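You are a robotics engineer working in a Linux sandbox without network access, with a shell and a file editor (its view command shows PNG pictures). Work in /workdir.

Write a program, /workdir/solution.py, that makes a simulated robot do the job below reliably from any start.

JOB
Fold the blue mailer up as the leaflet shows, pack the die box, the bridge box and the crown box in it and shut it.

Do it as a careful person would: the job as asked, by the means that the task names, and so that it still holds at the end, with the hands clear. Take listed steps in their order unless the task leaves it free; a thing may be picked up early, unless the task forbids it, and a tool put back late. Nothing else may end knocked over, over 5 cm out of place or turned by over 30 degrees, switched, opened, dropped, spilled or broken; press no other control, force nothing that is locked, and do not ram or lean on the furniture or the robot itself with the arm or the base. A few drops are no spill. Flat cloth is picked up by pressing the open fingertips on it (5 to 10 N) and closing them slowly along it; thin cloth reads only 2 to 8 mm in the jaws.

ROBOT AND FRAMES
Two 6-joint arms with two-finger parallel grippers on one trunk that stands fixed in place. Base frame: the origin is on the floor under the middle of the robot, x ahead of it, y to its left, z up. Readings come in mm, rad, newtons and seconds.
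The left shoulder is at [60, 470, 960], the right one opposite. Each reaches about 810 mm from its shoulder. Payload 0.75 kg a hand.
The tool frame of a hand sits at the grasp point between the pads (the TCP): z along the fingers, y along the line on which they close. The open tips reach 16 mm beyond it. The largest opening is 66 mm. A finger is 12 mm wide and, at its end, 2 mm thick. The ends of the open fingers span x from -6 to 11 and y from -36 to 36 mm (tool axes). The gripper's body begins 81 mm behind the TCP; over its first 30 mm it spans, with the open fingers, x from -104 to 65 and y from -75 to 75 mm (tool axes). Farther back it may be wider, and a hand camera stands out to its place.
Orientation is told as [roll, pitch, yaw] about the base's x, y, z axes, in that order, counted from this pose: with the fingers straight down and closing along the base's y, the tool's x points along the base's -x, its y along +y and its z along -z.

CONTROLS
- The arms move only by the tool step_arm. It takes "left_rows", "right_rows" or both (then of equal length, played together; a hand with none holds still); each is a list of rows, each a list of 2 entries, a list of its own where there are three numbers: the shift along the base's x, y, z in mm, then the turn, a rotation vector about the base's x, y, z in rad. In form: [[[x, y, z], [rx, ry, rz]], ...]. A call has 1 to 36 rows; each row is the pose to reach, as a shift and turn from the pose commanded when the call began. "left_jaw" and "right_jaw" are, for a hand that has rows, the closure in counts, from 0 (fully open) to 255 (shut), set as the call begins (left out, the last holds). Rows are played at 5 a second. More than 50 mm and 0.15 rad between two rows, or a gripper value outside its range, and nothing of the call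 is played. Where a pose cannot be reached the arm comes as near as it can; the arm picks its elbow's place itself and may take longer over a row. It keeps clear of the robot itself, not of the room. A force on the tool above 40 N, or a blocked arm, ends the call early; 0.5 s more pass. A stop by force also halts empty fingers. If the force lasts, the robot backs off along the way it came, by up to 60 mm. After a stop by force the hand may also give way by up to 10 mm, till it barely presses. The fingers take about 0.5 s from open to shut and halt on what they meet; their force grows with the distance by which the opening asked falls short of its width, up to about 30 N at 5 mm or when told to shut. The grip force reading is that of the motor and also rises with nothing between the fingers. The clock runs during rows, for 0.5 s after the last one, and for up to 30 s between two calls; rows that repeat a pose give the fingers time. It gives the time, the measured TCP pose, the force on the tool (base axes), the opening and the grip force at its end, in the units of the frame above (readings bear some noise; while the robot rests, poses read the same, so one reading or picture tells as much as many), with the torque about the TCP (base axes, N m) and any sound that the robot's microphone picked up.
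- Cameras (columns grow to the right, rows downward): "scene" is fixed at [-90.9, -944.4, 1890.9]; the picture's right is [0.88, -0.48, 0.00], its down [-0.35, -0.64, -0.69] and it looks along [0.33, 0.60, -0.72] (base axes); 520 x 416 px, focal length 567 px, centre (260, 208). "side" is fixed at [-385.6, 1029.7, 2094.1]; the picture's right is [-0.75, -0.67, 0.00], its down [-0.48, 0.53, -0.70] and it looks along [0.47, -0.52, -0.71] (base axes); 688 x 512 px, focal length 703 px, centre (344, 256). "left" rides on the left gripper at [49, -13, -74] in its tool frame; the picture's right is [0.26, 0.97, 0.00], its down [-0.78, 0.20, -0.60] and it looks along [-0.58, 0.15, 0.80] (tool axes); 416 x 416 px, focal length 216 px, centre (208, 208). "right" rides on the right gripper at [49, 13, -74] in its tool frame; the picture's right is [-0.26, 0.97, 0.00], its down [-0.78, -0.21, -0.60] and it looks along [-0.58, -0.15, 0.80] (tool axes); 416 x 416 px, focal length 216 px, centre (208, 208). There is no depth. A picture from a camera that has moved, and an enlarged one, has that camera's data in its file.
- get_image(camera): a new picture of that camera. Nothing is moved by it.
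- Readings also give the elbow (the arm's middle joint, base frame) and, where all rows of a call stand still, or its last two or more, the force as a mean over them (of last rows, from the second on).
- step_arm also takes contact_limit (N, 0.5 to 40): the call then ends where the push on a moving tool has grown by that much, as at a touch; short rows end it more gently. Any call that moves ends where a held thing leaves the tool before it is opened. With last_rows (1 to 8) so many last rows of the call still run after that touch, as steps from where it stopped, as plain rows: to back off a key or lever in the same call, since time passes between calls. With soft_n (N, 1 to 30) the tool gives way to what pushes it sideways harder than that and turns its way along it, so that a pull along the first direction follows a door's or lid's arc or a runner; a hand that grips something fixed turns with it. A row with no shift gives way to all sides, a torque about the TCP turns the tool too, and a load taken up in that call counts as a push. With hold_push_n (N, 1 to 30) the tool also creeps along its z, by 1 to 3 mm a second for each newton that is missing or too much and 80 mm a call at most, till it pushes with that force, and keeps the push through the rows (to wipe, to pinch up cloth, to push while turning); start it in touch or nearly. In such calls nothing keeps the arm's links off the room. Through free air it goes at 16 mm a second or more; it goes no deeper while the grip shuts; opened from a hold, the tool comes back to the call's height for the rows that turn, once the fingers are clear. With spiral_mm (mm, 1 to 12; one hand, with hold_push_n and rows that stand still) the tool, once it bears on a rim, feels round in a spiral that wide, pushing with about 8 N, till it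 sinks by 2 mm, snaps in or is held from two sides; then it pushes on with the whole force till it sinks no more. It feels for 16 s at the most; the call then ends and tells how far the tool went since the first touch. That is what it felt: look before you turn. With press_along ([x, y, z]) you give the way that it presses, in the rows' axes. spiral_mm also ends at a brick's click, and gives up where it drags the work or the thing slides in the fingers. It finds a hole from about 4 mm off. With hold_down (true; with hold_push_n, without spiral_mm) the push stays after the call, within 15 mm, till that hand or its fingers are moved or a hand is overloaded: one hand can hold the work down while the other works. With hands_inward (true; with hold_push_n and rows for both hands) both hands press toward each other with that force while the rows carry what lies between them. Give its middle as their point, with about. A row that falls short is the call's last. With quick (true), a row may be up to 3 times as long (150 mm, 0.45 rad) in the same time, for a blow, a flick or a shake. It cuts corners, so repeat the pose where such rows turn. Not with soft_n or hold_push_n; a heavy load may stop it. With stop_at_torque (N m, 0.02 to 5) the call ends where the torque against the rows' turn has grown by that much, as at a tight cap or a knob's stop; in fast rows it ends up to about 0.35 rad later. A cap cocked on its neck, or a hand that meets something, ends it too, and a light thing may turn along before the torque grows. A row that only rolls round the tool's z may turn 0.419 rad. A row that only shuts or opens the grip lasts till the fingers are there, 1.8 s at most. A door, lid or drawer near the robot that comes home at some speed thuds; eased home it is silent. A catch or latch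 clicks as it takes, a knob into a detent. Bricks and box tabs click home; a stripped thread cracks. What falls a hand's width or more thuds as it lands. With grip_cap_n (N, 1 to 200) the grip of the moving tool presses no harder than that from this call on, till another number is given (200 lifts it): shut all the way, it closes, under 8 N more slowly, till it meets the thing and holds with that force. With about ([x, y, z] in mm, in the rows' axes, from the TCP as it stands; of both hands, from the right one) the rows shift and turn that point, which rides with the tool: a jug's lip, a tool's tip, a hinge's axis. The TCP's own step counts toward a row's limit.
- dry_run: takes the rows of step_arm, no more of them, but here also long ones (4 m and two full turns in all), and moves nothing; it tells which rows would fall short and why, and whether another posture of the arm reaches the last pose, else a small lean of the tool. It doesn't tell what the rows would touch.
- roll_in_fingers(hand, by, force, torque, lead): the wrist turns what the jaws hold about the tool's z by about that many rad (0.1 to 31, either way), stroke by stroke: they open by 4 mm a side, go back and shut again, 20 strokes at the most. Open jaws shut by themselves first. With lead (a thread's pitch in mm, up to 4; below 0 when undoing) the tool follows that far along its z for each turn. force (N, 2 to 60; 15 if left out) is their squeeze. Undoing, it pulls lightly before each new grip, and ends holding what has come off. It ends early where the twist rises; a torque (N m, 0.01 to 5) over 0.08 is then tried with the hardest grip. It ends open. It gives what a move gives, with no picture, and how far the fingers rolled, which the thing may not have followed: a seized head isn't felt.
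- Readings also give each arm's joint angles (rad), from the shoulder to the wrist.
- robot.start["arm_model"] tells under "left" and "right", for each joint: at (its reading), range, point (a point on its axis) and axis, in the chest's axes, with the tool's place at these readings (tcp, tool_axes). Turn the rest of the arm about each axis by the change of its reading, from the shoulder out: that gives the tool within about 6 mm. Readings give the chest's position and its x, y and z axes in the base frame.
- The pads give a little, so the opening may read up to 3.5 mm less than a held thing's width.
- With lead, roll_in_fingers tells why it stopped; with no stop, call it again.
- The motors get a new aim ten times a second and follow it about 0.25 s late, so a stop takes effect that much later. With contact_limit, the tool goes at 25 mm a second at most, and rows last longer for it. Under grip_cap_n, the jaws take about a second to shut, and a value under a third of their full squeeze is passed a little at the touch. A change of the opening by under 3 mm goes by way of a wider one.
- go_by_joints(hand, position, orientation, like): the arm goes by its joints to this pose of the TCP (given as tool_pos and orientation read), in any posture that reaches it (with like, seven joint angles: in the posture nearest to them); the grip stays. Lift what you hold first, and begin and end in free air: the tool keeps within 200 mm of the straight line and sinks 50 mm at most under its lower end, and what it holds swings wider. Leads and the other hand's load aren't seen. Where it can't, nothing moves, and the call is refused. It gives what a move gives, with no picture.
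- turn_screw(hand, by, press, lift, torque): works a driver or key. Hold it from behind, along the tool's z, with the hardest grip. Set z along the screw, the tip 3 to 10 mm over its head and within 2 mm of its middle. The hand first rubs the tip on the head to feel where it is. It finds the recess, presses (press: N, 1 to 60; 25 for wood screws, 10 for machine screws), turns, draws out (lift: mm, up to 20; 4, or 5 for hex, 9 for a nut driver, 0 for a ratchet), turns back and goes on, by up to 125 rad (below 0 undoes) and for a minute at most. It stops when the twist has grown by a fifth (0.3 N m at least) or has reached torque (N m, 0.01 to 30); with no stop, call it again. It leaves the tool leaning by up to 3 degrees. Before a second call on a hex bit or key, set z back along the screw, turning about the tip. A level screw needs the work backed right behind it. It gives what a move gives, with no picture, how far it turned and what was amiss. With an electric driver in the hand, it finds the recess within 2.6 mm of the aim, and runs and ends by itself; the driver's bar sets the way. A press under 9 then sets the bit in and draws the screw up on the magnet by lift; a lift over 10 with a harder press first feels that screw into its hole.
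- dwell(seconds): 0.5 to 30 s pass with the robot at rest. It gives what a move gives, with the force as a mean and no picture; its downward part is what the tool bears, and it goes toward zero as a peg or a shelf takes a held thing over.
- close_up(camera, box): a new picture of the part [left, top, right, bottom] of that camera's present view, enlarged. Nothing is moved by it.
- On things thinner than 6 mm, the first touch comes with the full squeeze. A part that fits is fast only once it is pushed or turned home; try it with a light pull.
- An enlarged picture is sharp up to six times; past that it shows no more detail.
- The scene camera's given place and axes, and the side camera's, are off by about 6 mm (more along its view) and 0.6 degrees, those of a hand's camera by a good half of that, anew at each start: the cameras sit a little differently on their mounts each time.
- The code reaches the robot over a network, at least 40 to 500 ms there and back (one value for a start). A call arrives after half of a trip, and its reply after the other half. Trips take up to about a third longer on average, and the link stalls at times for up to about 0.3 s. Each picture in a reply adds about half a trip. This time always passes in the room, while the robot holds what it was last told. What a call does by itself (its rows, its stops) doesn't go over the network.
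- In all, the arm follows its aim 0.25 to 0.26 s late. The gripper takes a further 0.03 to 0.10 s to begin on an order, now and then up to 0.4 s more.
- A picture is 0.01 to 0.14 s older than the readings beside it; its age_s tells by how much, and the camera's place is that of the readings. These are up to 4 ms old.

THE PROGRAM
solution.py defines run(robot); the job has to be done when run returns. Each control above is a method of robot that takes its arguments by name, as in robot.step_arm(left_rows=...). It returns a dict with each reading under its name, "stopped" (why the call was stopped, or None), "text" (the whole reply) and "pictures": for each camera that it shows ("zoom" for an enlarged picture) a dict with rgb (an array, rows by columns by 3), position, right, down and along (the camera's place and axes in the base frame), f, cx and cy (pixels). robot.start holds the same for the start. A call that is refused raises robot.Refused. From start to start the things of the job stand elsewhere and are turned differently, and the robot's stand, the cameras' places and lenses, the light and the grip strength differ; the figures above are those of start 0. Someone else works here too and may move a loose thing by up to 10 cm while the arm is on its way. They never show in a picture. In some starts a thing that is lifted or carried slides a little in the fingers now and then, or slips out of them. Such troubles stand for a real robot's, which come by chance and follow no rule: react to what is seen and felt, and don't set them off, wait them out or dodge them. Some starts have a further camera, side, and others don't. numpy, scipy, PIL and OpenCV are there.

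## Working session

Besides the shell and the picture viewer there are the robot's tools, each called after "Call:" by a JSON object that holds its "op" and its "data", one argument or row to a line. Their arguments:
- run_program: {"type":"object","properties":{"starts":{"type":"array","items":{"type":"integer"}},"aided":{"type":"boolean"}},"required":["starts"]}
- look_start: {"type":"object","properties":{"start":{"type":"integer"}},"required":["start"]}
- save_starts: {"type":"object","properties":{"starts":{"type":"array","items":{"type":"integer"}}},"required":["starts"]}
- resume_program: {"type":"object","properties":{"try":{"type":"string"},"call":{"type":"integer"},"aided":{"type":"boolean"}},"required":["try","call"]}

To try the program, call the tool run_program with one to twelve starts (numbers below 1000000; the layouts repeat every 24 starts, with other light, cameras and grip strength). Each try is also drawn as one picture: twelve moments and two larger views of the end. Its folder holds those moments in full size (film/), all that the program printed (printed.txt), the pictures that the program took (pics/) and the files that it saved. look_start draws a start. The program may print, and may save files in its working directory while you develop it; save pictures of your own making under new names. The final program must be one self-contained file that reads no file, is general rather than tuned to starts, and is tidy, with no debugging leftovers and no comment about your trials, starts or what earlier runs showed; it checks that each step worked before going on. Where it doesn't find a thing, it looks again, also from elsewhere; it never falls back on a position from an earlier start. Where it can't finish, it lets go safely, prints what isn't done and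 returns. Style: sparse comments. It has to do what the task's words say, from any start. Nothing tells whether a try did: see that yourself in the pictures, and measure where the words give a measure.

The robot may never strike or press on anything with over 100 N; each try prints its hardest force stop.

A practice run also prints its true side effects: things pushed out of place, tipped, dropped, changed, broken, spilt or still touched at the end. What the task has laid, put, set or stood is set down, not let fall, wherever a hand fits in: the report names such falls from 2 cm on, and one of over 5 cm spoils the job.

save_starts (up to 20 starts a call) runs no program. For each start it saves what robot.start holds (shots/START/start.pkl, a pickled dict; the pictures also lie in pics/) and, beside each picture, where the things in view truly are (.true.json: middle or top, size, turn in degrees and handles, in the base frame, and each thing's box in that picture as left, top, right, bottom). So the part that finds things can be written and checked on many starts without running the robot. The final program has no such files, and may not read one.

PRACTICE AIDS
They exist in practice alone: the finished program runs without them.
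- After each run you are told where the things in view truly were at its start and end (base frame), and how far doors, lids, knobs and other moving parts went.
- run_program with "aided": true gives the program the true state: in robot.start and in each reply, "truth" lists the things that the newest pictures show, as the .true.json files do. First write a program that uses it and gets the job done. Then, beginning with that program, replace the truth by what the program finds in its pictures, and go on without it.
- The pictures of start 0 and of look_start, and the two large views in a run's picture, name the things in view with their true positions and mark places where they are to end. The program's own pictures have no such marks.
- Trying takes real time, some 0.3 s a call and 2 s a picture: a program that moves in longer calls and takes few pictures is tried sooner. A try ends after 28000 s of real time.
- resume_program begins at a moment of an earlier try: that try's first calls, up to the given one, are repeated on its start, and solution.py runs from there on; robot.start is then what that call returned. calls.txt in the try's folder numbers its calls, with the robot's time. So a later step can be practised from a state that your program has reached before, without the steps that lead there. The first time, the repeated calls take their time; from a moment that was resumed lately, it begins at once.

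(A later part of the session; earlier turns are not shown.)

```bash
cd /workdir && cat src/head.py src/model.py src/arm.py
```

```text
import copy
import functools
import itertools

import cv2
import numpy as np
from scipy.optimize import least_squares
from scipy.spatial.distance import cdist
from scipy.spatial.transform import Rotation

UP = np.array([0, 0, 1.0])


class Trouble(Exception):
    """A step that could not be done."""


class NoWay(Trouble):
    """A step for which no clear poses were found."""


def turn(vector):
    return Rotation.from_rotvec(vector).as_matrix()


def rotvec(R):
    return Rotation.from_matrix(R).as_rotvec()


def unit(v):
    v = np.asarray(v, float)
    return v / np.linalg.norm(v)


def cos(degrees):
    return np.cos(np.radians(degrees))


def sin(degrees):
    return np.sin(np.radians(degrees))


# ---------------------------------------------------------------- the mailer
# Mailer axes: u toward the lid, v to the left, w up from the card's middle plane.
TABLE = 740.0
CARD = 3.0
HALF_U, HALF_V, WALL = 56.5, 88.25, 65.0


def _mirror(half):
    return half + [(u, -v) for u, v in reversed(half)]


def _arc(u, v, r, a0, a1, n):
    return [(u + r * np.cos(a), v + r * np.sin(a)) for a in np.radians(np.linspace(a0, a1, n))]


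def _panels():
    """name: (parent, a point on the crease, direction away from it, outline)"""
    ear = [(59.9, 85), (59.9, 133.7), (63.5, 137.3), (103.3, 137.3), (117.2, 113.1), (119.7, 85)]
    wing = [(125.0, 76.7), (126.5, 86.6), (129.9, 96.5), (135.8, 105.8), (144.8, 114.5), (156.4, 124),
            (169.7, 133.4), (204.5, 133.4), (225.0, 76.7)]
    out = {
        'base': (None, (0, 0), (1, 0), _mirror([(-HALF_U, HALF_V), (HALF_U, HALF_V)])),
        'front': ('base', (-HALF_U, 0), (-1, 0), _mirror([(-121.5, 86), (-HALF_U, 86)])),
        'back': ('base', (HALF_U, 0), (1, 0), _mirror([(HALF_U, 86), (121.5, 86)])),
        'lid': ('back', (121.5, 0), (1, 0), _mirror([(121.5, 78), (231.3, 78)])),
        'tuck': ('lid', (231.3, 0), (1, 0), _mirror([(231.3, 72.7)] + _arc(268.5, 50.7, 22, 90, 0, 5))),
    }
    for s in (1, -1):
        def side(points, su=1):
            return [(su * u, s * v) for u, v in points]
        out['front_ear', s] = ('front', (0, 85 * s), (0, s), side(ear, -1))
        out['back_ear', s] = ('back', (0, 85 * s), (0, s), side(ear))
        out['wing', s] = ('lid', (0, 76.7 * s), (0, s), side(wing))
        out['outer', s] = ('base', (0, HALF_V * s), (0, s),
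                           side([(-58, HALF_V), (-58, 153.25), (58, 153.25), (58, HALF_V)]))
        out['top', s] = (('outer', s), (0, 153.25 * s), (0, s),
                         side([(-53.8, 153.25), (-53.8, 160.25), (53.8, 160.25), (53.8, 153.25)]))
        out['inner', s] = (('top', s), (0, 160.25 * s), (0, s),
                           side([(-53.8, 160.25), (-50.8, 223.2), (50.8, 223.2), (53.8, 160.25)]))
    return out


PANELS = _panels()
NAMES = list(PANELS)
INDEX = {n: i for i, n in enumerate(NAMES)}
PARENT = [INDEX.get(PANELS[n][0], -1) for n in NAMES]
PIVOT = np.array([[*PANELS[n][1], 0] for n in NAMES], float)
AXIS = np.cross([[*PANELS[n][2], 0] for n in NAMES], [0, 0, 1.0])
OUTLINE = [np.array(PANELS[n][3], float) for n in NAMES]
MOVES = np.eye(len(NAMES), dtype=bool)
for _i in range(1, len(NAMES)):
    MOVES[_i] |= MOVES[PARENT[_i]]


def _inside(i, uv, margin=0.0):
    """Which of these points of the flat blank lie in panel i, grown by margin."""
    a = OUTLINE[i]
    e = np.roll(a, -1, 0) - a
    n = np.column_stack([e[:, 1], -e[:, 0]]) / np.linalg.norm(e, axis=1)[:, None]
    n *= np.sign(((a - a.mean(0)) * n).sum(1))[:, None]
    return (uv @ n.T - (a * n).sum(1) < margin).all(-1)


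def _edge_samples(step=4.0):
    """Rows of panel, u, v, outward normal, and the crease that the edge lies on (0 for a cut edge)."""
    rows = []

    def add(i, a, b, centre, sign=1):
        a, b = np.asarray(a, float), np.asarray(b, float)
        length = np.linalg.norm(b - a)
        n = np.array([b[1] - a[1], a[0] - b[0]]) / length
        n *= sign * np.sign(n @ (a - centre))
        count = max(1, int(length / step))
        for t in (np.arange(count) + 0.5) / count:
            p = a + t * (b - a)
            crease = 0
            for j in range(len(NAMES)):
                if sign > 0 and (PARENT[j] == i or PARENT[i] == j) and _inside(j, (p + 0.7 * n)[None])[0]:
                    crease = max(i, j)
            notch = NAMES[i] == 'front' and p[0] < -121 and abs(p[1]) < 12
            tab = abs(p[1]) > 223 and 17 < abs(p[0]) < 42
            if not notch and not tab:
                rows.append([i, *p, *n, crease])

    for i, poly in enumerate(OUTLINE):
        for a, b in zip(poly, np.roll(poly, -1, 0)):
            add(i, a, b, poly.mean(0))
    for su in (1, -1):
        for sv in (1, -1):
            slot = np.array([(18, 79), (41.6, 79), (41.6, 83.3), (18, 83.3)]) * [su, sv]
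            for a, b in zip(slot, np.roll(slot, -1, 0)):
                add(0, a, b, slot.mean(0), -1)
    notch = _arc(-121.5, 0, 10.5, -75, 75, 6)
    for a, b in zip(notch, notch[1:]):
        add(INDEX['front'], a, b, np.array([-121.5, 0]), -1)
    return np.array(rows)


EDGES = _edge_samples()
_grid = np.mgrid[-120:292:9, -220:224:9].reshape(2, -1).T
SURFACE = [np.vstack([_grid[_inside(i, _grid)], EDGES[EDGES[:, 0] == i, 1:3]]) for i in range(len(NAMES))]


class Mailer:
    """The mailer's pose and the angles of its creases."""

    def __init__(self, x, y, yaw):
        self.p = np.array([x, y, TABLE + CARD / 2])
        self.R = turn([0, 0, yaw])
        self.angle = np.zeros(len(NAMES))

    def copy(self):
        return copy.deepcopy(self)

    def __getitem__(self, name):
        return np.degrees(self.angle[INDEX[name]])

    def __setitem__(self, name, degrees):
        self.angle[INDEX[name]] = np.radians(degrees)

    @property
    def yaw(self):
        return np.arctan2(self.R[1, 0], self.R[0, 0])

    def at(self, u, v, w):
        return self.p + self.R @ [u, v, w]

    def local(self, point):
        return (point - self.p) @ self.R

    def frames(self):
        Rs, ps = [self.R], [self.p]
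        folds = Rotation.from_rotvec(AXIS * self.angle[:, None]).as_matrix()
        for i in range(1, len(NAMES)):
            R = Rs[PARENT[i]] @ folds[i]
            ps.append(ps[PARENT[i]] + (Rs[PARENT[i]] - R) @ PIVOT[i])
            Rs.append(R)
        return np.array(Rs), np.array(ps)

    def on(self, name, u, v, w=0.0):
        """Where a point of the flat blank now is."""
        Rs, ps = self.frames()
        return ps[INDEX[name]] + Rs[INDEX[name]] @ [u, v, w]

    def folded(self, angles):
        other = self.copy()
        for name, degrees in angles.items():
            other[name] = degrees
        return other

    def tipped(self, name, degrees):
        """Folded at this panel's crease, with the panel staying where it is."""
        other = self.folded({name: degrees})
        (R0, p0), (R1, p1) = ([part[INDEX[name]] for part in m.frames()] for m in (self, other))
        other.R, other.p = R0 @ R1.T @ self.R, p0 + R0 @ R1.T @ (self.p - p1)
        return other

    def cloud(self, without=()):
        """Points all over the card."""
        return np.vstack([p + uv[:0 if name in without else None] @ R[:, :2].T
                          for name, uv, R, p in zip(NAMES, SURFACE, *self.frames())])
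# ---------------------------------------------------------------- the arms
TOOL_DOWN = np.diag([-1.0, 1, -1])
TIP = np.array([3.2, 0, 16.0])
OPEN = 66.0


def _spin(axis, a):
    c, s = np.cos(a), np.sin(a)
    return np.array({'x': [[1, 0, 0], [0, c, -s], [0, s, c]], 'y': [[c, 0, s], [0, 1, 0], [-s, 0, c]],
                     'z': [[c, -s, 0], [s, c, 0], [0, 0, 1]]}[axis])


def pointing(heading, dip=90, roll=0):
    """Tool axes with the fingers at this heading and dip; without roll they close level, across the heading."""
    heading, dip, roll = np.radians([heading, dip, roll])
    return _spin('z', heading) @ _spin('y', dip - np.pi / 2) @ TOOL_DOWN @ _spin('z', roll)


# The hand's body as blocks (low and high corner), from the fingertips: slide rail, both cameras, wrist.
BLOCKS = np.array([((-22, -78, -127), (22, 78, -97)), ((22, -20, -110), (62, 20, -82)),
                   ((-108, -22, -161), (-30, 22, -116)), ((-30, -30, -230), (30, 30, -127))], float)
BODY = np.array([(x, y, z) for low, high in BLOCKS
                 for x in np.linspace(low[0], high[0], 3) for y in np.linspace(low[1], high[1], 2 + int(high[1] / 20))
                 for z in np.linspace(low[2], high[2], 2 + int((high[2] - low[2]) / 40))])


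def hand_points(p, R, width):
    fingers = [(x * (5 + 0.345 * d), s * (width / 2 + y), -d) for d in (0, 15, 30, 50, 70)
               for x in (-1, 1) for s in (1, -1) for y in (0.1 * d, 2.2 + 0.43 * d)]
    return p + np.vstack([BODY, fingers]) @ R.T


def body_gap(points, p, R):
    local = ((points - p) @ R)[:, None]
    return np.sqrt((np.maximum(np.maximum(BLOCKS[:, 0] - local, local - BLOCKS[:, 1]), 0) ** 2).sum(2).min(initial=1e6))


def finger_gap(points, p, R, width):
    x, y, z = ((points - p) @ R).T
    d, y = np.clip(-z, 0, 72), np.abs(y) - width / 2
    outside = [np.abs(x) - 5 - 0.345 * d, np.maximum(0.1 * d - y, y - 2.2 - 0.43 * d), np.maximum(z, -97 - z)]
    return np.sqrt((np.maximum(outside, 0) ** 2).sum(0).min(initial=1e6))


class Arm:
    """One arm. Joints: azimuth, shoulder, elbow, forearm roll, wrist pitch, wrist roll.

    Its poses are those of the point midway between the fingertips, corrected by the calibration."""
    LOW = np.array([-3.0, -1.7, 0.55, -2.95, 0.25, -2.95])
    HIGH = np.array([3.0, 1.2, 3.0, 2.95, 2.1, 2.95])
    STIFFNESS = np.array([43, 265, 227, 10.4, 37, 10.4])
    UPPER, FORE, HAND = 305.94, 300.0, 199.7
    BEND = np.arctan2(60, 300)
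    FLANGE = np.array([[0, 0, 1.0], [0, 1, 0], [-1, 0, 0]])

    def __init__(self, name, start):
        self.name, self.side = name, 1 if name == 'left' else -1
        self.shoulder = np.array(start['chest position']) + [60, 470 * self.side, 0]
        self.offset, self.mount = np.zeros(6), np.zeros(6)
        self.read(start)
        self.restart(self.tool(self.q))

    def read(self, reply):
        s = -self.side
        self.q = np.array(reply[self.name + '_joint angles'])[[0, 1, 3, 4, 5, 6]] * [s, 1, 1, s, 1, s]
        self.width = reply[self.name + '_grip_width']
        self.told = (np.array(reply[self.name + '_tool_pos']),
                     Rotation.from_euler('xyz', reply[self.name + '_orientation']).as_matrix() @ TOOL_DOWN)

    def restart(self, sent):
        self.sent, self.goal = sent, self.q.copy()
        self.way, self.trim, self.force = np.zeros(6), np.zeros(6), np.zeros(3)

    def chain(self, q):
        """Elbow, wrist and the tool's axes."""
        R = _spin('z', q[0])
        elbow = self.shoulder + R @ _spin('y', q[1] + self.BEND)[:, 2] * self.UPPER
        R = R @ _spin('y', q[1] + q[2] - np.pi / 2)
        return elbow, elbow + R[:, 0] * self.FORE, R @ _spin('x', q[3]) @ _spin('y', q[4]) @ _spin('x', q[5]) @ self.FLANGE

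    def tool(self, q):
        _, wrist, R = self.chain(q)
        return wrist + R[:, 2] * self.HAND, R

    def pose(self, q):
        p, R = self.tool(q + self.offset)
        return p + R @ TIP, R

    @property
    def p(self):
        return self.pose(self.q)[0]

    @property
    def R(self):
        return self.pose(self.q)[1]

    @property
    def aim(self):
        return self.pose(self.goal)

    def swing(self, R):
        return np.linalg.norm(rotvec(R @ self.aim[1].T))

    def joints(self, p, R):
        d = p - R @ TIP - R[:, 2] * self.HAND - self.shoulder
        a, b, reach = self.UPPER, self.FORE, np.linalg.norm(d)
        lift = np.arccos(np.clip((a * a + reach * reach - b * b) / (2 * a * reach), -1, 1))
        bend = np.arccos(np.clip((reach * reach - a * a - b * b) / (2 * a * b), -1, 1))
        q = [np.arctan2(d[1], d[0]), np.arctan2(np.hypot(d[0], d[1]), d[2]) - lift - self.BEND, bend + self.BEND]
        W = (_spin('z', q[0]) @ _spin('y', q[1] + q[2] - np.pi / 2)).T @ R @ self.FLANGE.T
        wrist = [np.arctan2(W[1, 0], -W[2, 0]), np.arccos(np.clip(W[0, 0], -1, 1)), np.arctan2(W[0, 1], W[0, 2])]
        return np.array(q + wrist) - self.offset

    def room(self, poses):
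        """How far, in rad, these poses in a row stay from the joints' limits."""
        q = np.unwrap([self.joints(*pose[:2]) for pose in poses], axis=0)
        return min((q - self.LOW).min(), (self.HIGH - q).min())

    def torque(self, q, force):
        here = self.pose(q)[0]
        return np.array([(self.pose(q + 1e-3 * e)[0] - here) @ force for e in np.eye(6)])

    def command(self, q, force):
        """Takes q as the next goal; gives the pose to ask for, allowing for sag, friction and a force to exert."""
        elbow, wrist, R = self.chain(q)
        out = np.array([np.cos(q[0]), np.sin(q[0]), 0])
        upper, fore, hand = (elbow - self.shoulder) @ out, (wrist - elbow) @ out, R[:, 2] @ out
        sag = np.array([0, 0.0564 * upper + 0.0386 * fore + 2.84 * hand, 0.0273 * fore + 2 * hand, 0, 0, 0])
        sag[3:5] = 5 * np.hypot(*R[:2, 2]) * np.array([0, np.cos(q[3])])
        friction = np.array([5.4, 0.5 + 0.53 * abs(sag[1]), 6.9, 2.5, 2.2, 5.0])
        spring = self.torque(q, force) / self.STIFFNESS if force.any() else 0
        self.way = np.clip(self.way + (q - self.goal) / 0.0015, -1, 1)
        self.trim *= np.exp(-np.abs(q - self.goal) / 0.15)
        self.goal, self.force = q, force
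        return self.tool(q + (self.way * friction - sag) / 1000 + spring + self.trim)

    def between(self, a, b, t):
        """The pose at share t of the way between two sets of joint angles."""
        (p0, R0), (p1, R1) = self.pose(a), self.pose(b)
        if np.abs(b - a)[3:].max() < 0.8:
            R = turn(t * rotvec(R1 @ R0.T)) @ R0
        else:
            R = self.pose(a + t * (b - a))[1]
        return p0 + t * (p1 - p0), R

    def balls(self):
        elbow, wrist, _ = self.chain(self.q + self.offset)
        hand = hand_points(self.p, self.R, self.width)
        links = np.vstack([np.linspace(self.shoulder, elbow, 10), np.linspace(elbow, wrist, 10)])
        return [(links, 75), (hand[:len(BODY)], 30), (hand[len(BODY):], 16)]

    def camera(self, picture):
        """Where the hand's camera is said to sit, in tool axes."""
        p, R = self.told
        axes = np.column_stack([picture['right'], picture['down'], picture['along']])
        return (np.array(picture['position']) - p) @ R, Rotation.from_matrix(R.T @ axes).as_matrix()


def counts(width):
    return int(np.interp(width, [0, 0.5, 4, 14, 25, 45, 56, OPEN], [255, 250, 240, 200, 160, 80, 40, 0]))


class Body:
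    """Both arms, moved along fingertip poses (place, axes) or (place, axes, force to exert)."""

    def __init__(self, robot):
        self.robot = robot
        self.left, self.right = self.arms = [Arm(name, robot.start) for name in ('left', 'right')]

    def call(self, control, **arguments):
        reply = getattr(self.robot, control)(**arguments)
        if 'left_tool_pos' in reply:
            for arm in self.arms:
                arm.read(reply)
        return reply

    def jump(self, arm, p, R):
        """Goes by the joints, in free air; afterwards the commanded pose is known for sure."""
        q = arm.joints(p, R)
        p, R = arm.tool(q)
        s = -arm.side
        self.call('go_by_joints', hand=arm.name, position=p.tolist(), like=np.insert(q * [s, 1, 1, s, 1, s], 2, 0).tolist(),
                  orientation=Rotation.from_matrix(R @ TOOL_DOWN).as_euler('xyz').tolist())
        arm.restart((p, R))

    def move(self, paths, speed=140, jaws=None, rest=0, **options):
        """paths: for each arm a list of poses; the arms go through theirs in step. jaws: openings in mm."""
        plans = {arm: [] for arm in paths}
        for k in range(max(map(len, paths.values()))):
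            legs, rows = {}, 1
            for arm, path in paths.items():
                p, R, *force = path[min(k, len(path) - 1)]
                q0, f0 = plans[arm][-1] if plans[arm] else (arm.goal, arm.force)
                q = arm.joints(np.asarray(p, float), R)
                if np.linalg.norm(arm.pose(q)[0] - p) > 3:
                    raise Trouble(f'the {arm.name} arm cannot reach {np.round(p)}')
                legs[arm] = q0, q, f0, np.array(force[0] if force else np.zeros(3), float)
                probes = [arm.between(q0, q, t) for t in np.linspace(0, 1, 5)]
                swing = 4 * max(np.linalg.norm(rotvec(b[1] @ a[1].T)) for a, b in zip(probes, probes[1:]))
                rows = max(rows, swing / min(0.115, speed / 700), np.linalg.norm(p - probes[0][0]) / (speed / 5),
                           np.linalg.norm(legs[arm][3] - f0) / 4)
            rows = int(np.ceil(rows))
            for arm, (q0, q, f0, f) in legs.items():
                plans[arm] += [(arm.joints(*arm.between(q0, q, t)), f0 + t * (f - f0)) for t in np.arange(1, rows + 1) / rows]
        poses = {arm: [arm.command(*step) for step in plan + plan[-1:] * rest] for arm, plan in plans.items()}
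        options.update({arm.name + '_jaw': counts(width) for arm, width in (jaws or {}).items()})
        self.play(poses, options)

    def play(self, poses, options):
        def gap(a, b):
            return max(np.linalg.norm(a[0] - b[0]) / 48, np.linalg.norm(rotvec(a[1] @ b[1].T)) / 0.145)

        while any(poses.values()):
            rows, last = {arm: [] for arm in poses}, {arm: arm.sent for arm in poses}
            for _ in range(36):
                if not any(poses.values()) or any(r and np.linalg.norm(r[-1][1]) > 2.8 for r in rows.values()):
                    break
                share = 1 / np.ceil(max(gap(poses[arm][0], last[arm]) for arm in poses) + 1e-9)
                for arm in poses:
                    (p0, R0), (p, R) = last[arm], poses[arm].pop(0) if share == 1 else poses[arm][0]
                    p, R = last[arm] = p0 + share * (p - p0), turn(share * rotvec(R @ R0.T)) @ R0
                    rows[arm].append([(p - arm.sent[0]).tolist(), rotvec(R @ arm.sent[1].T).tolist()])
            reply = self.call('step_arm', **{arm.name + '_rows': rows[arm] for arm in rows}, **options)
            short = [key for key in reply if 'out of reach' in key or 'short' in key]
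            for arm in poses:
                arm.sent = last[arm]
            if reply['stopped'] or short:
                for arm in poses:
                    arm.restart(arm.told)
                raise Trouble(f"a move was cut short: {reply['stopped'] or short[0]}")

    def settle(self, *arms, within=1.2):
        """Works off what the joints still lack of their goals."""
        for _ in range(3):
            poses = {}
            for arm in arms:
                if np.linalg.norm(arm.p - arm.aim[0]) > within:
                    lack = arm.goal - arm.q
                    off = np.abs(lack) > 0.0012
                    onward = np.sign(lack) * arm.way > 0.5
                    arm.trim += np.clip(lack, -0.03, 0.03) * (off & onward)
                    arm.way = np.where(off, np.sign(lack), arm.way)
                    poses[arm] = [arm.command(arm.goal, arm.force)]
            if not poses:
                break
            self.play(poses, {})

    def grip(self, arm, width, **options):
        self.move({arm: [(*arm.aim, arm.force)]}, jaws={arm: width}, rest=1, **options)
```

```bash
cd /workdir && cat src/job.py
```

```text
# ---------------------------------------------------------------- reaching
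def behind(p, R, push, width):
    """The hand's pose that puts the end of the rear finger, as seen along push, at p."""
    return p + R[:, 1] * np.sign(R[:, 1] @ push) * width / 2, R


def sole(R):
    """How far a fingertip's lowest corner lies under its middle."""
    return (5 * abs(R[2, 0]) + 2.2 * abs(R[2, 1])) * UP


def leaning(arm, push, back=(0,), aside=(0,)):
    """Tool axes that close along push, with their rank: leaning back and to the left by these angles, best first."""
    level = np.cross(UP, push)
    axes = [(abs(a - back[0]) + 0.3 * abs(b - aside[0]), turn(-np.radians(a) * level) @ turn(-np.radians(b) * push)
             @ pointing(bearing(push), 90, roll)) for a in back for b in aside for roll in (90, -90)]
    return [(rank + arm.swing(R), R) for rank, R in axes]


def on_platform(p, R):
    points = hand_points(p, R, OPEN)
    return ((points[:, 0] < 205) & (points[:, 2] < 848)).any()


def flatwise(heading, roll):
    """Tool axes, in a flat panel's axes, with the fingers on both its faces."""
    return pointing(heading, 0, 90 + roll)


HOLDING = 14
ANY_SIDE = (0, 10, -10, 20, -20, 30, -30, 38, -38)


class Reacher(Watcher):
    things = np.zeros((0, 3))

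    def other(self, arm):
        return self.right if arm is self.left else self.left

    def hindrance(self, arm, poses, width, touch=(), alone=False, margin=4, mailer=None):
        """What is in the way of these poses, if anything. The fingers may touch the panels named."""
        if arm.room(poses) < 0:
            return 'the joints'
        other = self.other(arm)
        others = hand_points(*other.aim, other.width)
        mailer = mailer or self.mailer
        card, raised = mailer.cloud(), mailer.cloud(touch)
        raised = raised[raised[:, 2] > TABLE + 5]
        for p, R, *_ in poses:
            body = p + BODY @ R.T
            if body[:, 2].min() < TABLE + 8:
                return 'the table'
            if on_platform(p, R):
                return 'the platform'
            if not alone and min(body_gap(others, p, R), finger_gap(others, p, R, width)) < 22:
                return 'the other hand'
            if body_gap(card, p, R) < margin + 2 or finger_gap(raised, p, R, width) < margin:
                return 'the card'
            if min(body_gap(self.things, p, R), finger_gap(self.things, p, R, width)) < margin:
                return 'another thing'

    def over(self, arm, p, R, height):
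        p = np.r_[p[:2], max(p[2], TABLE + height)]
        while arm.joints(p, R)[2] < arm.LOW[2] + 0.05:
            p = p + 5 * unit((arm.shoulder - p) * [1, 1, 0])
        return p, R

    def travel(self, arm, p, R, width):
        """Up, across by the lowest clear way, and down to the pose."""
        self.let_go(arm, 0)
        for height in (25, 50, 90, 130, 180, 250):
            ends = self.over(arm, *arm.aim, height), self.over(arm, p, R, height)
            a, b = (arm.joints(*end) for end in ends)
            way = [arm.between(a, b, t) for t in np.linspace(0, 1, 14)]
            if not self.hindrance(arm, way, max(width, arm.width), margin=10):
                break
        else:
            print('no clear way', self.hindrance(arm, way, max(width, arm.width), margin=10))
        if abs(width - arm.width) < 3:
            return self.move({arm: [*ends, (p, R)]})
        self.move({arm: [ends[0]]})
        self.move({arm: [ends[1], (p, R)]}, jaws={arm: width})

    def let_go(self, arm, rise=30):
        p, R = arm.aim
        if arm.force.any() or rise:
            self.move({arm: [(p, R), (p + rise * unit(0.2 * UP - R[:, 2]), R)]})

    def stand_back(self, arm):
        R = pointing(-60 * arm.side, 75)
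        self.travel(arm, np.r_[360, self.mailer.p[1] + 270 * arm.side, TABLE + 150], R, arm.width)

    def overlook(self, arm, turned=0):
        """Takes the open hand to where its camera has the whole mailer before it."""
        for distance, dip, heading in itertools.product((220, 270, 330), (85, 70), (75, 95, 55)):
            pose = self.viewpoint(arm, pointing(-(heading + turned) * arm.side, dip), self.mailer.at(0, 10 * arm.side, 30), distance)
            if not self.hindrance(arm, [pose], OPEN, margin=25):
                return self.travel(arm, *pose, OPEN)

    def look(self, arm, moved=None, shift=6):
        """Finds anew how the mailer lies; moved: the angles that some creases are now thought to have."""
        self.mailer = self.mailer.folded(moved or {})
        sigma = unsure(shift, shift / 2, creases=2)
        sigma[[5 + INDEX[name] for name in moved or ()]] = 0.22
        for turned in (0, 30, -30):
            if arm:
                self.overlook(arm, turned)
            views = [self.fixed_view(name, self.mailer.at(40, 0, 50), 260) for name in self.trusted]
            views += [self.hand_view(hand) for hand in self.arms if hand is arm or not arm]
            for lost in (False, True):
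                m, seen = self.mailer.copy(), [copy.copy(view) for view in views]
                if lost:
                    m = locate(m, seen, m.yaw + np.radians(np.arange(-60, 61, 5)))[0]
                estimate(m, seen, sigma)
                self.saw(m, seen)
                if share_found(seen) > 0.4:
                    self.mailer = m
                    return m
        raise Trouble('the mailer was lost from sight')

    def press(self, arm, p, R, force=21):
        self.travel(arm, p + 8 * UP, R, HOLDING)
        self.move({arm: [(p, R), (p, R, -force * UP)]}, speed=40)

    def stances(self, arm, spots):
        """Poses, best first, in which both fingertips press on one of these spots of the flat card."""
        options = []
        for k, spot in enumerate(spots):
            p = self.mailer.at(*spot, CARD / 2)
            if arm.force.any() and np.linalg.norm(p - arm.p) < 15:
                options.append((-9, arm.aim))
            for aside, dip, roll in itertools.product((-40, -20, 0, 20, 40), range(35, 91, 5), (0, -70, 70)):
                R = pointing(bearing(p - arm.shoulder) + aside, dip, roll)
                if arm.room([(p, R)]) > 0 and not on_platform(p - 30 * UP, R):
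                    rank = 6 * k + abs(aside) / 5 + abs(dip - 65) / 3 + abs(roll) / 7
                    options.append((rank, (p + sole(R) + abs(R[2, 1]) * HOLDING / 2 * UP, R)))
        return [pose for _, pose in sorted(options, key=lambda option: option[0])
                if not self.hindrance(arm, [pose], HOLDING, alone=True)]

    def hold(self, arm, spots):
        for stance in self.stances(arm, spots):
            if not self.hindrance(arm, [stance], HOLDING, margin=8):
                return self.press(arm, *stance, force=10)
        raise NoWay('there is no place to hold the mailer down')

    def arrange(self, arm, options, plan, width, moved, spots):
        """Takes the best option whose plan (hand poses, the mailer's states) is clear and leaves the other hand room.

        That hand is put to press on one of the spots, or stands back if there are none; with None it stays."""
        other, clear = self.other(arm), {}
        stances = functools.cache(lambda: self.stances(other, spots) if spots else [other.aim if spots is None else None])
        options = [option for _, option in sorted(options, key=lambda option: option[0])]

        def work(option):
            poses, states = plan(option)
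            why = arm.room(poses) < 0 and 'the joints'
            for pose, m in zip(poses, states):
                why = why or self.hindrance(arm, [pose], width, moved, alone=True, mailer=m)
            self.why(why, poses)
            card = np.vstack([m.cloud() for m in states])[::2]
            return not why and (card[card[:, 2] > TABLE + 6], np.vstack([hand_points(*pose[:2], width) for pose in poses]))

        def gap(pose, card, hand):
            return min(min(body_gap(points, *pose), finger_gap(points, *pose, HOLDING)) + bonus
                       for points, bonus in ((card, 99 if spots is None else 18), (hand, 0)))

        for need in (35, 22):
            for k, option in enumerate(options):
                if k not in clear:
                    clear[k] = work(option)
                for stance in stances() if clear[k] else ():
                    if stance is None:
                        if gap(other.aim, *clear[k]) < 60:
                            self.stand_back(other)
                        self.let_go(other, 30 * other.force.any())
                        return option
                    if gap(stance, *clear[k]) > need:
                        self.chosen(arm, plan(option)[0], stance, gap(stance, *clear[k]))
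                        if spots and not (other.force.any() and np.allclose(stance[0], other.aim[0])):
                            if body_gap(hand_points(*arm.aim, arm.width), stance[0] + 40 * UP, stance[1]) < 70:
                                self.stand_back(arm)
                            self.press(other, *stance)
                        return option
        raise NoWay(f'the hands cannot get at the {moved[0]}')


# ---------------------------------------------------------------- folding
HANDLE = 'back_ear', 1


class Folder(Reacher):
    def unpinch(self, arm, width=30, away=30):
        self.grip(arm, width)
        p, R = arm.aim
        self.move({arm: [self.over(arm, p - away * R[:, 2], R, p[2] - TABLE + 0.8 * away)]}, speed=100)

    def take(self, arm, name, spots, headings, states, holds=(), touch=(), width=36):
        """Pinches a panel at one of these spots; gives the poses that carry it through these states of the mailer.

        headings: ways that the fingers may point in the flat panel, best first."""
        def plan(option):
            spot, grasp = option
            poses = [(m.on(name, *spot), m.frames()[0][INDEX[name]] @ grasp) for m in states]
            line = spot - np.arange(80)[:, None] * grasp[:2, 2]
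            depth = np.any([_inside(INDEX[n], line, 0.1) for n in (name, *touch)], 0).sum()
            edge, R = self.mailer.on(name, *line[depth - 1]), poses[0][1]
            return [(edge + k * R[:, 2], R) for k in (-9, 0.6 * depth)] + poses, [self.mailer] * 2 + states

        options = [(10 * i + 4 * k + arm.swing(plan((spot, grasp))[0][0][1]), (spot, grasp))
                   for i, spot in enumerate(spots) for k, heading in enumerate(headings)
                   for grasp in (flatwise(heading, 0), flatwise(heading, 180))]
        before, first, *poses = plan(self.arrange(arm, options, plan, 6, [name, *touch], holds))[0]
        self.travel(arm, *before, width)
        self.move({arm: [first, poses[0]]}, speed=70)
        self.settle(arm, within=2)
        self.grip(arm, 0)
        if arm.width < 0.7:
            raise Trouble(f'the pinch missed the {name}')
        return [(*pose, m) for pose, m in zip(poses, states)]

    def carry(self, arm, steps, speed=80):
        self.move({arm: [(p, R) for p, R, _ in steps]}, speed=speed)
        self.mailer = steps[-1][2].copy()
        self.probe_all(arm, self.mailer)

    def between(self, start, end, steps):
        """States of the mailer on the way from some crease angles to others."""
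        return [self.mailer.folded({name: start.get(name, self.mailer[name]) * (1 - t) + end[name] * t for name in end})
                for t in np.linspace(0, 1, steps + 1)]

    def slide(self, m, x, y, yaw):
        """States of the mailer on the way to another place."""
        states, spin = [], (yaw - m.yaw + np.pi) % (2 * np.pi) - np.pi
        for t, up in ((0, 0), (0.05, 2), (0.5, 2), (1, 2), (1, 0)):
            states.append(m.copy())
            states[-1].p, states[-1].R = m.p + np.r_[t * ([x, y] - m.p[:2]), up], turn(t * spin * UP) @ m.R
        return states

    def shift(self, arm, *place):
        """Slides the blank to this place by its ear."""
        self.carry(arm, self.take(arm, HANDLE, [(95, 115)], (-90, -75, -105, -60, -120), self.slide(self.mailer, *place)))
        self.unpinch(arm)

    def twist_ear(self, arm, s, holds):
        ear = 'front_ear', s
        states = self.between({'front': 88}, {'front': 88, ear: 158}, 8)
        steps = self.take(arm, ear, [(-100, 123 * s)], (0, -15 * s, 15 * s), states, holds, ['front'], width=26)
        self.carry(arm, steps)
        self.carry(arm, steps[:3:-1])
        self.unpinch(arm, 16, 35)

    def hook(self, arm, s, holds):
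        """Pinches a raised side by its inner wall and bends that over, so that it stays a hook."""
        inner, top, outer = ('inner', s), ('top', s), ('outer', s)
        for total in range(130, 70, -10):
            states = self.between({}, {outer: 8, top: 0.7 * total, inner: 0.3 * total}, 6)
            states.append(self.mailer.folded({outer: 20, top: 0.4 * total, inner: 0.15 * total}))
            try:
                steps = self.take(arm, inner, [(0, 205 * s)], [-90 * s + k for k in ANY_SIDE], states, holds, [top])
            except NoWay:
                continue
            self.carry(arm, steps[:-1], 60)
            self.carry(arm, steps[-1:], 60)
            return self.unpinch(arm)
        raise NoWay('the side wall is out of reach')

    def by_handle(self, arm, states_for, tilts, headings, holds):
        """Pinches the left back ear for states_for(the ear's angle, a tilt)."""
        for tilt in tilts:
            for angle in (62, 50, 40):
                try:
                    return self.take(arm, HANDLE, [(99, 116)], headings, states_for(angle, tilt), holds)
                except NoWay:
                    pass
        raise NoWay('the back ear is out of reach')

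    def break_front(self, arm):
        """Tips the blank up over its front wall, which the other hand keeps on the table."""
        def states(ear, most):
            return [self.mailer.folded({HANDLE: ear}).tipped('front', most * t / 4) for t in range(5)]

        steps = self.by_handle(arm, states, (64, 56), (-120, -110, -130, -100), [(-100, -55), (-105, -70), (-95, -35)])
        self.carry(arm, steps)
        self.let_go(self.other(arm), 55)
        self.carry(arm, steps[::-1])
        self.unpinch(arm)

    def break_right(self, arm):
        """Tips the blank up over its right side; the table turns the back ear and the wing up with it."""
        def states(ear, most):
            return [self.mailer.folded({HANDLE: ear, 'back': -min(3, tip / 5), ('back_ear', -1): tip + 2, ('wing', -1): 0.85 * tip})
                    .tipped(('outer', -1), tip) for tip in most * np.arange(5) / 4]

        steps = self.by_handle(arm, states, (64, 57, 50), (-90, -75, -105, -60), [(25, -112), (25, -120), (15, -125), (25, -132)])
        self.carry(arm, steps + steps[::-1])
        self.unpinch(arm)

    def push_ear(self, arm, ear):
        """Pushes a standing back ear round against its wall with the shut fingers."""
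        m, s = self.mailer, ear[1]

        def plan(R):
            angles = np.linspace(m[ear] - 18, 170, 7)
            return ([(m.folded({ear: a}).on(ear, 88, 123 * s, -7), R) for a in angles],
                    [m.folded({ear: max(a, m[ear])}) for a in angles])

        ahead = np.degrees(m.yaw)
        options = [(abs(k - 30) + abs(dip - 55), pointing(ahead - s * k, dip, roll))
                   for k in (15, 30, 45, 60) for dip in (45, 55, 65) for roll in (0, 180)]
        poses = plan(self.arrange(arm, options, plan, 0, [ear, 'back'], None))[0]
        self.travel(arm, poses[0][0] - 25 * poses[0][1][:, 2], poses[0][1], 0)
        self.move({arm: poses + poses[-1:]}, speed=60)
        self.probe_all(arm, m)
        self.move({arm: poses[:2:-1] + [(poses[3][0] - 40 * poses[3][1][:, 2], poses[3][1])]}, speed=90)

    def break_back(self, arm, holds, *place):
        """Works the back crease by the ear and slides the mailer on; the other hand keeps it from tipping back."""
        def states(ear, most):
            up = self.between({HANDLE: ear}, {'back': most, HANDLE: ear}, 6)
            return up + up[5:3:-1] + self.slide(up[3], *place)

        self.carry(arm, self.by_handle(arm, states, (84, 76, 68), (-105, -95, -115, -85), ()))
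        self.hold(self.other(arm), holds)
        self.unpinch(arm)

    def raise_back(self, arm):
        """Pinches the lid and holds the back wall nearly up; gives the step that stands it upright."""
        states = self.between({}, {'back': 70, 'lid': 7}, 4) + [self.mailer.folded({'back': 92, 'lid': 7})]
        steps = self.take(arm, 'lid', [(180, 72), (195, 72)], (-120, -130, -110, -100), states, None, [('wing', 1)])
        self.carry(arm, steps[:-1])
        self.move({arm: [(*arm.aim, -3 * UP)]})
        return steps[-1]

    def scoop(self, arm, s, holds, width=58):
        """Gets one finger under a side's raised edge and pushes the side upright."""
        m, inward = self.mailer, -s * self.mailer.R[:, 1]
        inner, outer = ('inner', s), ('outer', s)
        edge = m.on(inner, 0, 223.2 * s, -CARD / 2)
        states = self.between({outer: m[outer] + 2}, {outer: 88}, 7)

        def plan(R):
            low = np.r_[edge[:2], max(TABLE + 2, edge[2] - 22)]
            under = (edge[2] - low[2]) * np.tan(np.arcsin(R[:, 2] @ inward / np.hypot(R[:, 2] @ inward, R[2, 2])) - 0.1)
            tips = [low - 12 * inward, low + (under + 2) * inward]
            tips += [state.on(inner, 0, (223.2 - min(under + 3 * k, 24)) * s, -CARD / 2) for k, state in enumerate(states)]
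            return [behind(tip + sole(R), R, inward, width) for tip in tips], [m, m] + states

        options = leaning(arm, inward, (45, 40, 35), ANY_SIDE)
        poses = plan(self.arrange(arm, options, plan, width, self.family(outer), holds))[0]
        self.travel(arm, *poses[0], width)
        self.settle(arm)
        for a, b in ((1, 2), (2, 5), (5, None)):
            self.move({arm: poses[a:b]}, speed=60)
            self.probe(b, arm, outer, width)
        self.move({arm: poses[:5:-1] + [(poses[6][0] - 50 * poses[6][1][:, 2], poses[6][1])]}, speed=100)

    def roll(self, arm, s, holds, width=58):
        """Pushes a hooked side over the ears with the leading finger, till the hand straddles the wall."""
        m, inward = self.mailer, -s * self.mailer.R[:, 1]
        inner, top, outer = ('inner', s), ('top', s), ('outer', s)
        bent = m[top] + m[inner]
        way = [(m[outer] + t * (86 - m[outer]), bent + t * (88 - bent)) for t in (0, 0, 0.2, 0.4, 0.6, 0.8, 1)]
        way += [(87, total) for total in (100, 115, 130)]
        states = [m.folded({outer: a, top: m[top] + (total - bent) / 2, inner: m[inner] + (total - bent) / 2}) for a, total in way]

        def plan(R):
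            poses = []
            for k, state in enumerate(states):
                lean = turn(np.radians(np.interp(k, (3, 7), (12, 0))) * np.cross(inward, UP)) @ R
                tip, edge = (state.on(inner, -6, v * s, -CARD / 2) for v in (203, 223))
                face = unit(lean[:, 2] - 0.43 * inward)
                tip = min(tip, edge + 20 * face, key=lambda p: p @ inward)
                poses.append(behind(tip - (2 + 12 * (k == 0)) * inward, lean, -inward, width))
            poses.append((m.at(-6, s * (HALF_V - 3.5), 27), R))
            return poses, states + states[-1:]

        options = leaning(arm, inward, (2, 5, 8), [s * -k for k in (12, 18, 6, 25, 0, 32)])
        poses = plan(self.arrange(arm, options, plan, width, [inner, top, outer, ('front_ear', s), ('back_ear', s)], holds))[0]
        print(np.array([m.local(p + R[:, 1] * np.sign(R[:, 1] @ inward) * width / 2)[1:] * [-s, 1] + [HALF_V, 0] for p, R in poses]).round().tolist())
        self.travel(arm, *poses[0], width)
        for a, b in ((1, 5), (5, 7), (7, 9), (9, None)):
            self.move({arm: poses[a:b]}, speed=60)
            self.peek(f'roll{b}', hands=[arm], keep=True)
        self.grip(arm, 17)
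        self.peek('loose', hands=[arm], keep=True)

    def arc(self, name, u, v, degrees, w=0.0):
        """Where a point of the flat blank would be with that panel's crease at this angle."""
        return self.mailer.folded({name: degrees}).on(name, u, v, w)

    def outward(self, name):
        return self.mailer.R @ np.cross(UP, AXIS[INDEX[name]])

    def family(self, name):
        return [n for n, moves in zip(NAMES, MOVES[:, INDEX[name]]) if moves]

    def lift_edge(self, arm, name, u, v, back, spots, width=OPEN, force=6):
        """Presses one fingertip against a flat panel's edge and carries that up by friction."""
        out = self.outward(name)

        def at(R, angle, away=0.0, up=0.0):
            return behind(self.arc(name, u, v, angle) + sole(R) + away * out + up * UP, R, -out, width)

        def plan(R):
            return [at(R, 0, 8, -1), at(R, 30), at(R, 60)], [self.mailer.folded({name: a}) for a in (0, 30, 60)]

        R = self.arrange(arm, leaning(arm, -out, back, ANY_SIDE), plan, width, self.family(name), spots)
        push = unit((self.other(arm).p - self.mailer.at(u, v, 0)) * [1, 1, 0])
        self.travel(arm, *at(R, 0, 6, 7), width)
        self.settle(arm)
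        self.move({arm: [(*at(R, 0, 6, -1.5), -2.5 * UP)]}, speed=30)
        self.probe('touch', arm, name, width)
        ramp = ((3, 0.15), (0, 0.3), (-2, 0.45), (-2, 0.45), (-1, 0.65), (0, 0.85), (0, 1))
        self.move({arm: [(*at(R, 0, away, -1.5), share * force * push - 2.5 * UP) for away, share in ramp]}, speed=30)
        self.probe('in', arm, name, width)
        self.move({arm: [(*at(R, 0, 0, -1), force * push - UP)] + [(*at(R, a), force * push) for a in (0, 3, 10)]}, speed=12)
        self.probe(10, arm, name, width)
        if (arm.p - arm.aim[0]) @ out < -12:
            return self.let_go(arm)
        for group in (((14, 1), (18, 1), (22, 1)), ((27, 1), (33, 0.9)), ((40, 0.8), (48, 0.6), (56, 0.4))):
            self.move({arm: [(*at(R, a), share * force * push) for a, share in group]}, speed=25)
            self.probe(group[-1][0], arm, name, width)
        self.move({arm: [at(R, 58), at(R, 56, 12, 12), at(R, 56, 30, 12)]}, speed=60)

    def sweep(self, arm, name, u, v, back, spots, most=176, width=30, depth=22, stays=False):
        """Pushes a raised panel over by its edge with one finger behind it, and lets it come back."""
        out = self.outward(name)
        hinge = self.mailer.on(name, *np.where(AXIS[INDEX[name]][:2], (u, v), PIVOT[INDEX[name]][:2]))
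        start = max(3, self.mailer[name] - 12)

        def at(R, angle, away=0.0, up=0.0):
            along = unit(R[:, 2] - np.cross(UP, out) * (R[:, 2] @ np.cross(UP, out)))
            inward = unit(hinge - self.arc(name, u, v, angle))
            p = self.arc(name, u, v, angle, -CARD / 2) + depth * (along if along @ out > inward @ out else inward)
            p[2] = max(p[2], TABLE + 1.5)
            return behind(p + sole(R) + away * out + up * UP, R, -out, width)

        def plan(R):
            angles = np.linspace(start, most, 5)
            return [at(R, a, 8 * (a == start)) for a in angles], [self.mailer.folded({name: a}) for a in angles]

        R = self.arrange(arm, leaning(arm, -out, back, ANY_SIDE), plan, width, self.family(name), spots)
        self.travel(arm, *at(R, start, 8), width)
        for group in np.array_split(np.r_[np.arange(start, most, 12), most, most], 3):
            self.move({arm: [at(R, a) for a in group]}, speed=70)
            self.probe(group[-1], arm, name, width)
        if stays:
            return self.move({arm: [at(R, most, 6), at(R, most, 6, 45)]}, speed=60)
        self.move({arm: [at(R, a) for a in np.linspace(most, 0.45 * most, 6)] + [at(R, 0.42 * most, 5, 35)]}, speed=80)
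```

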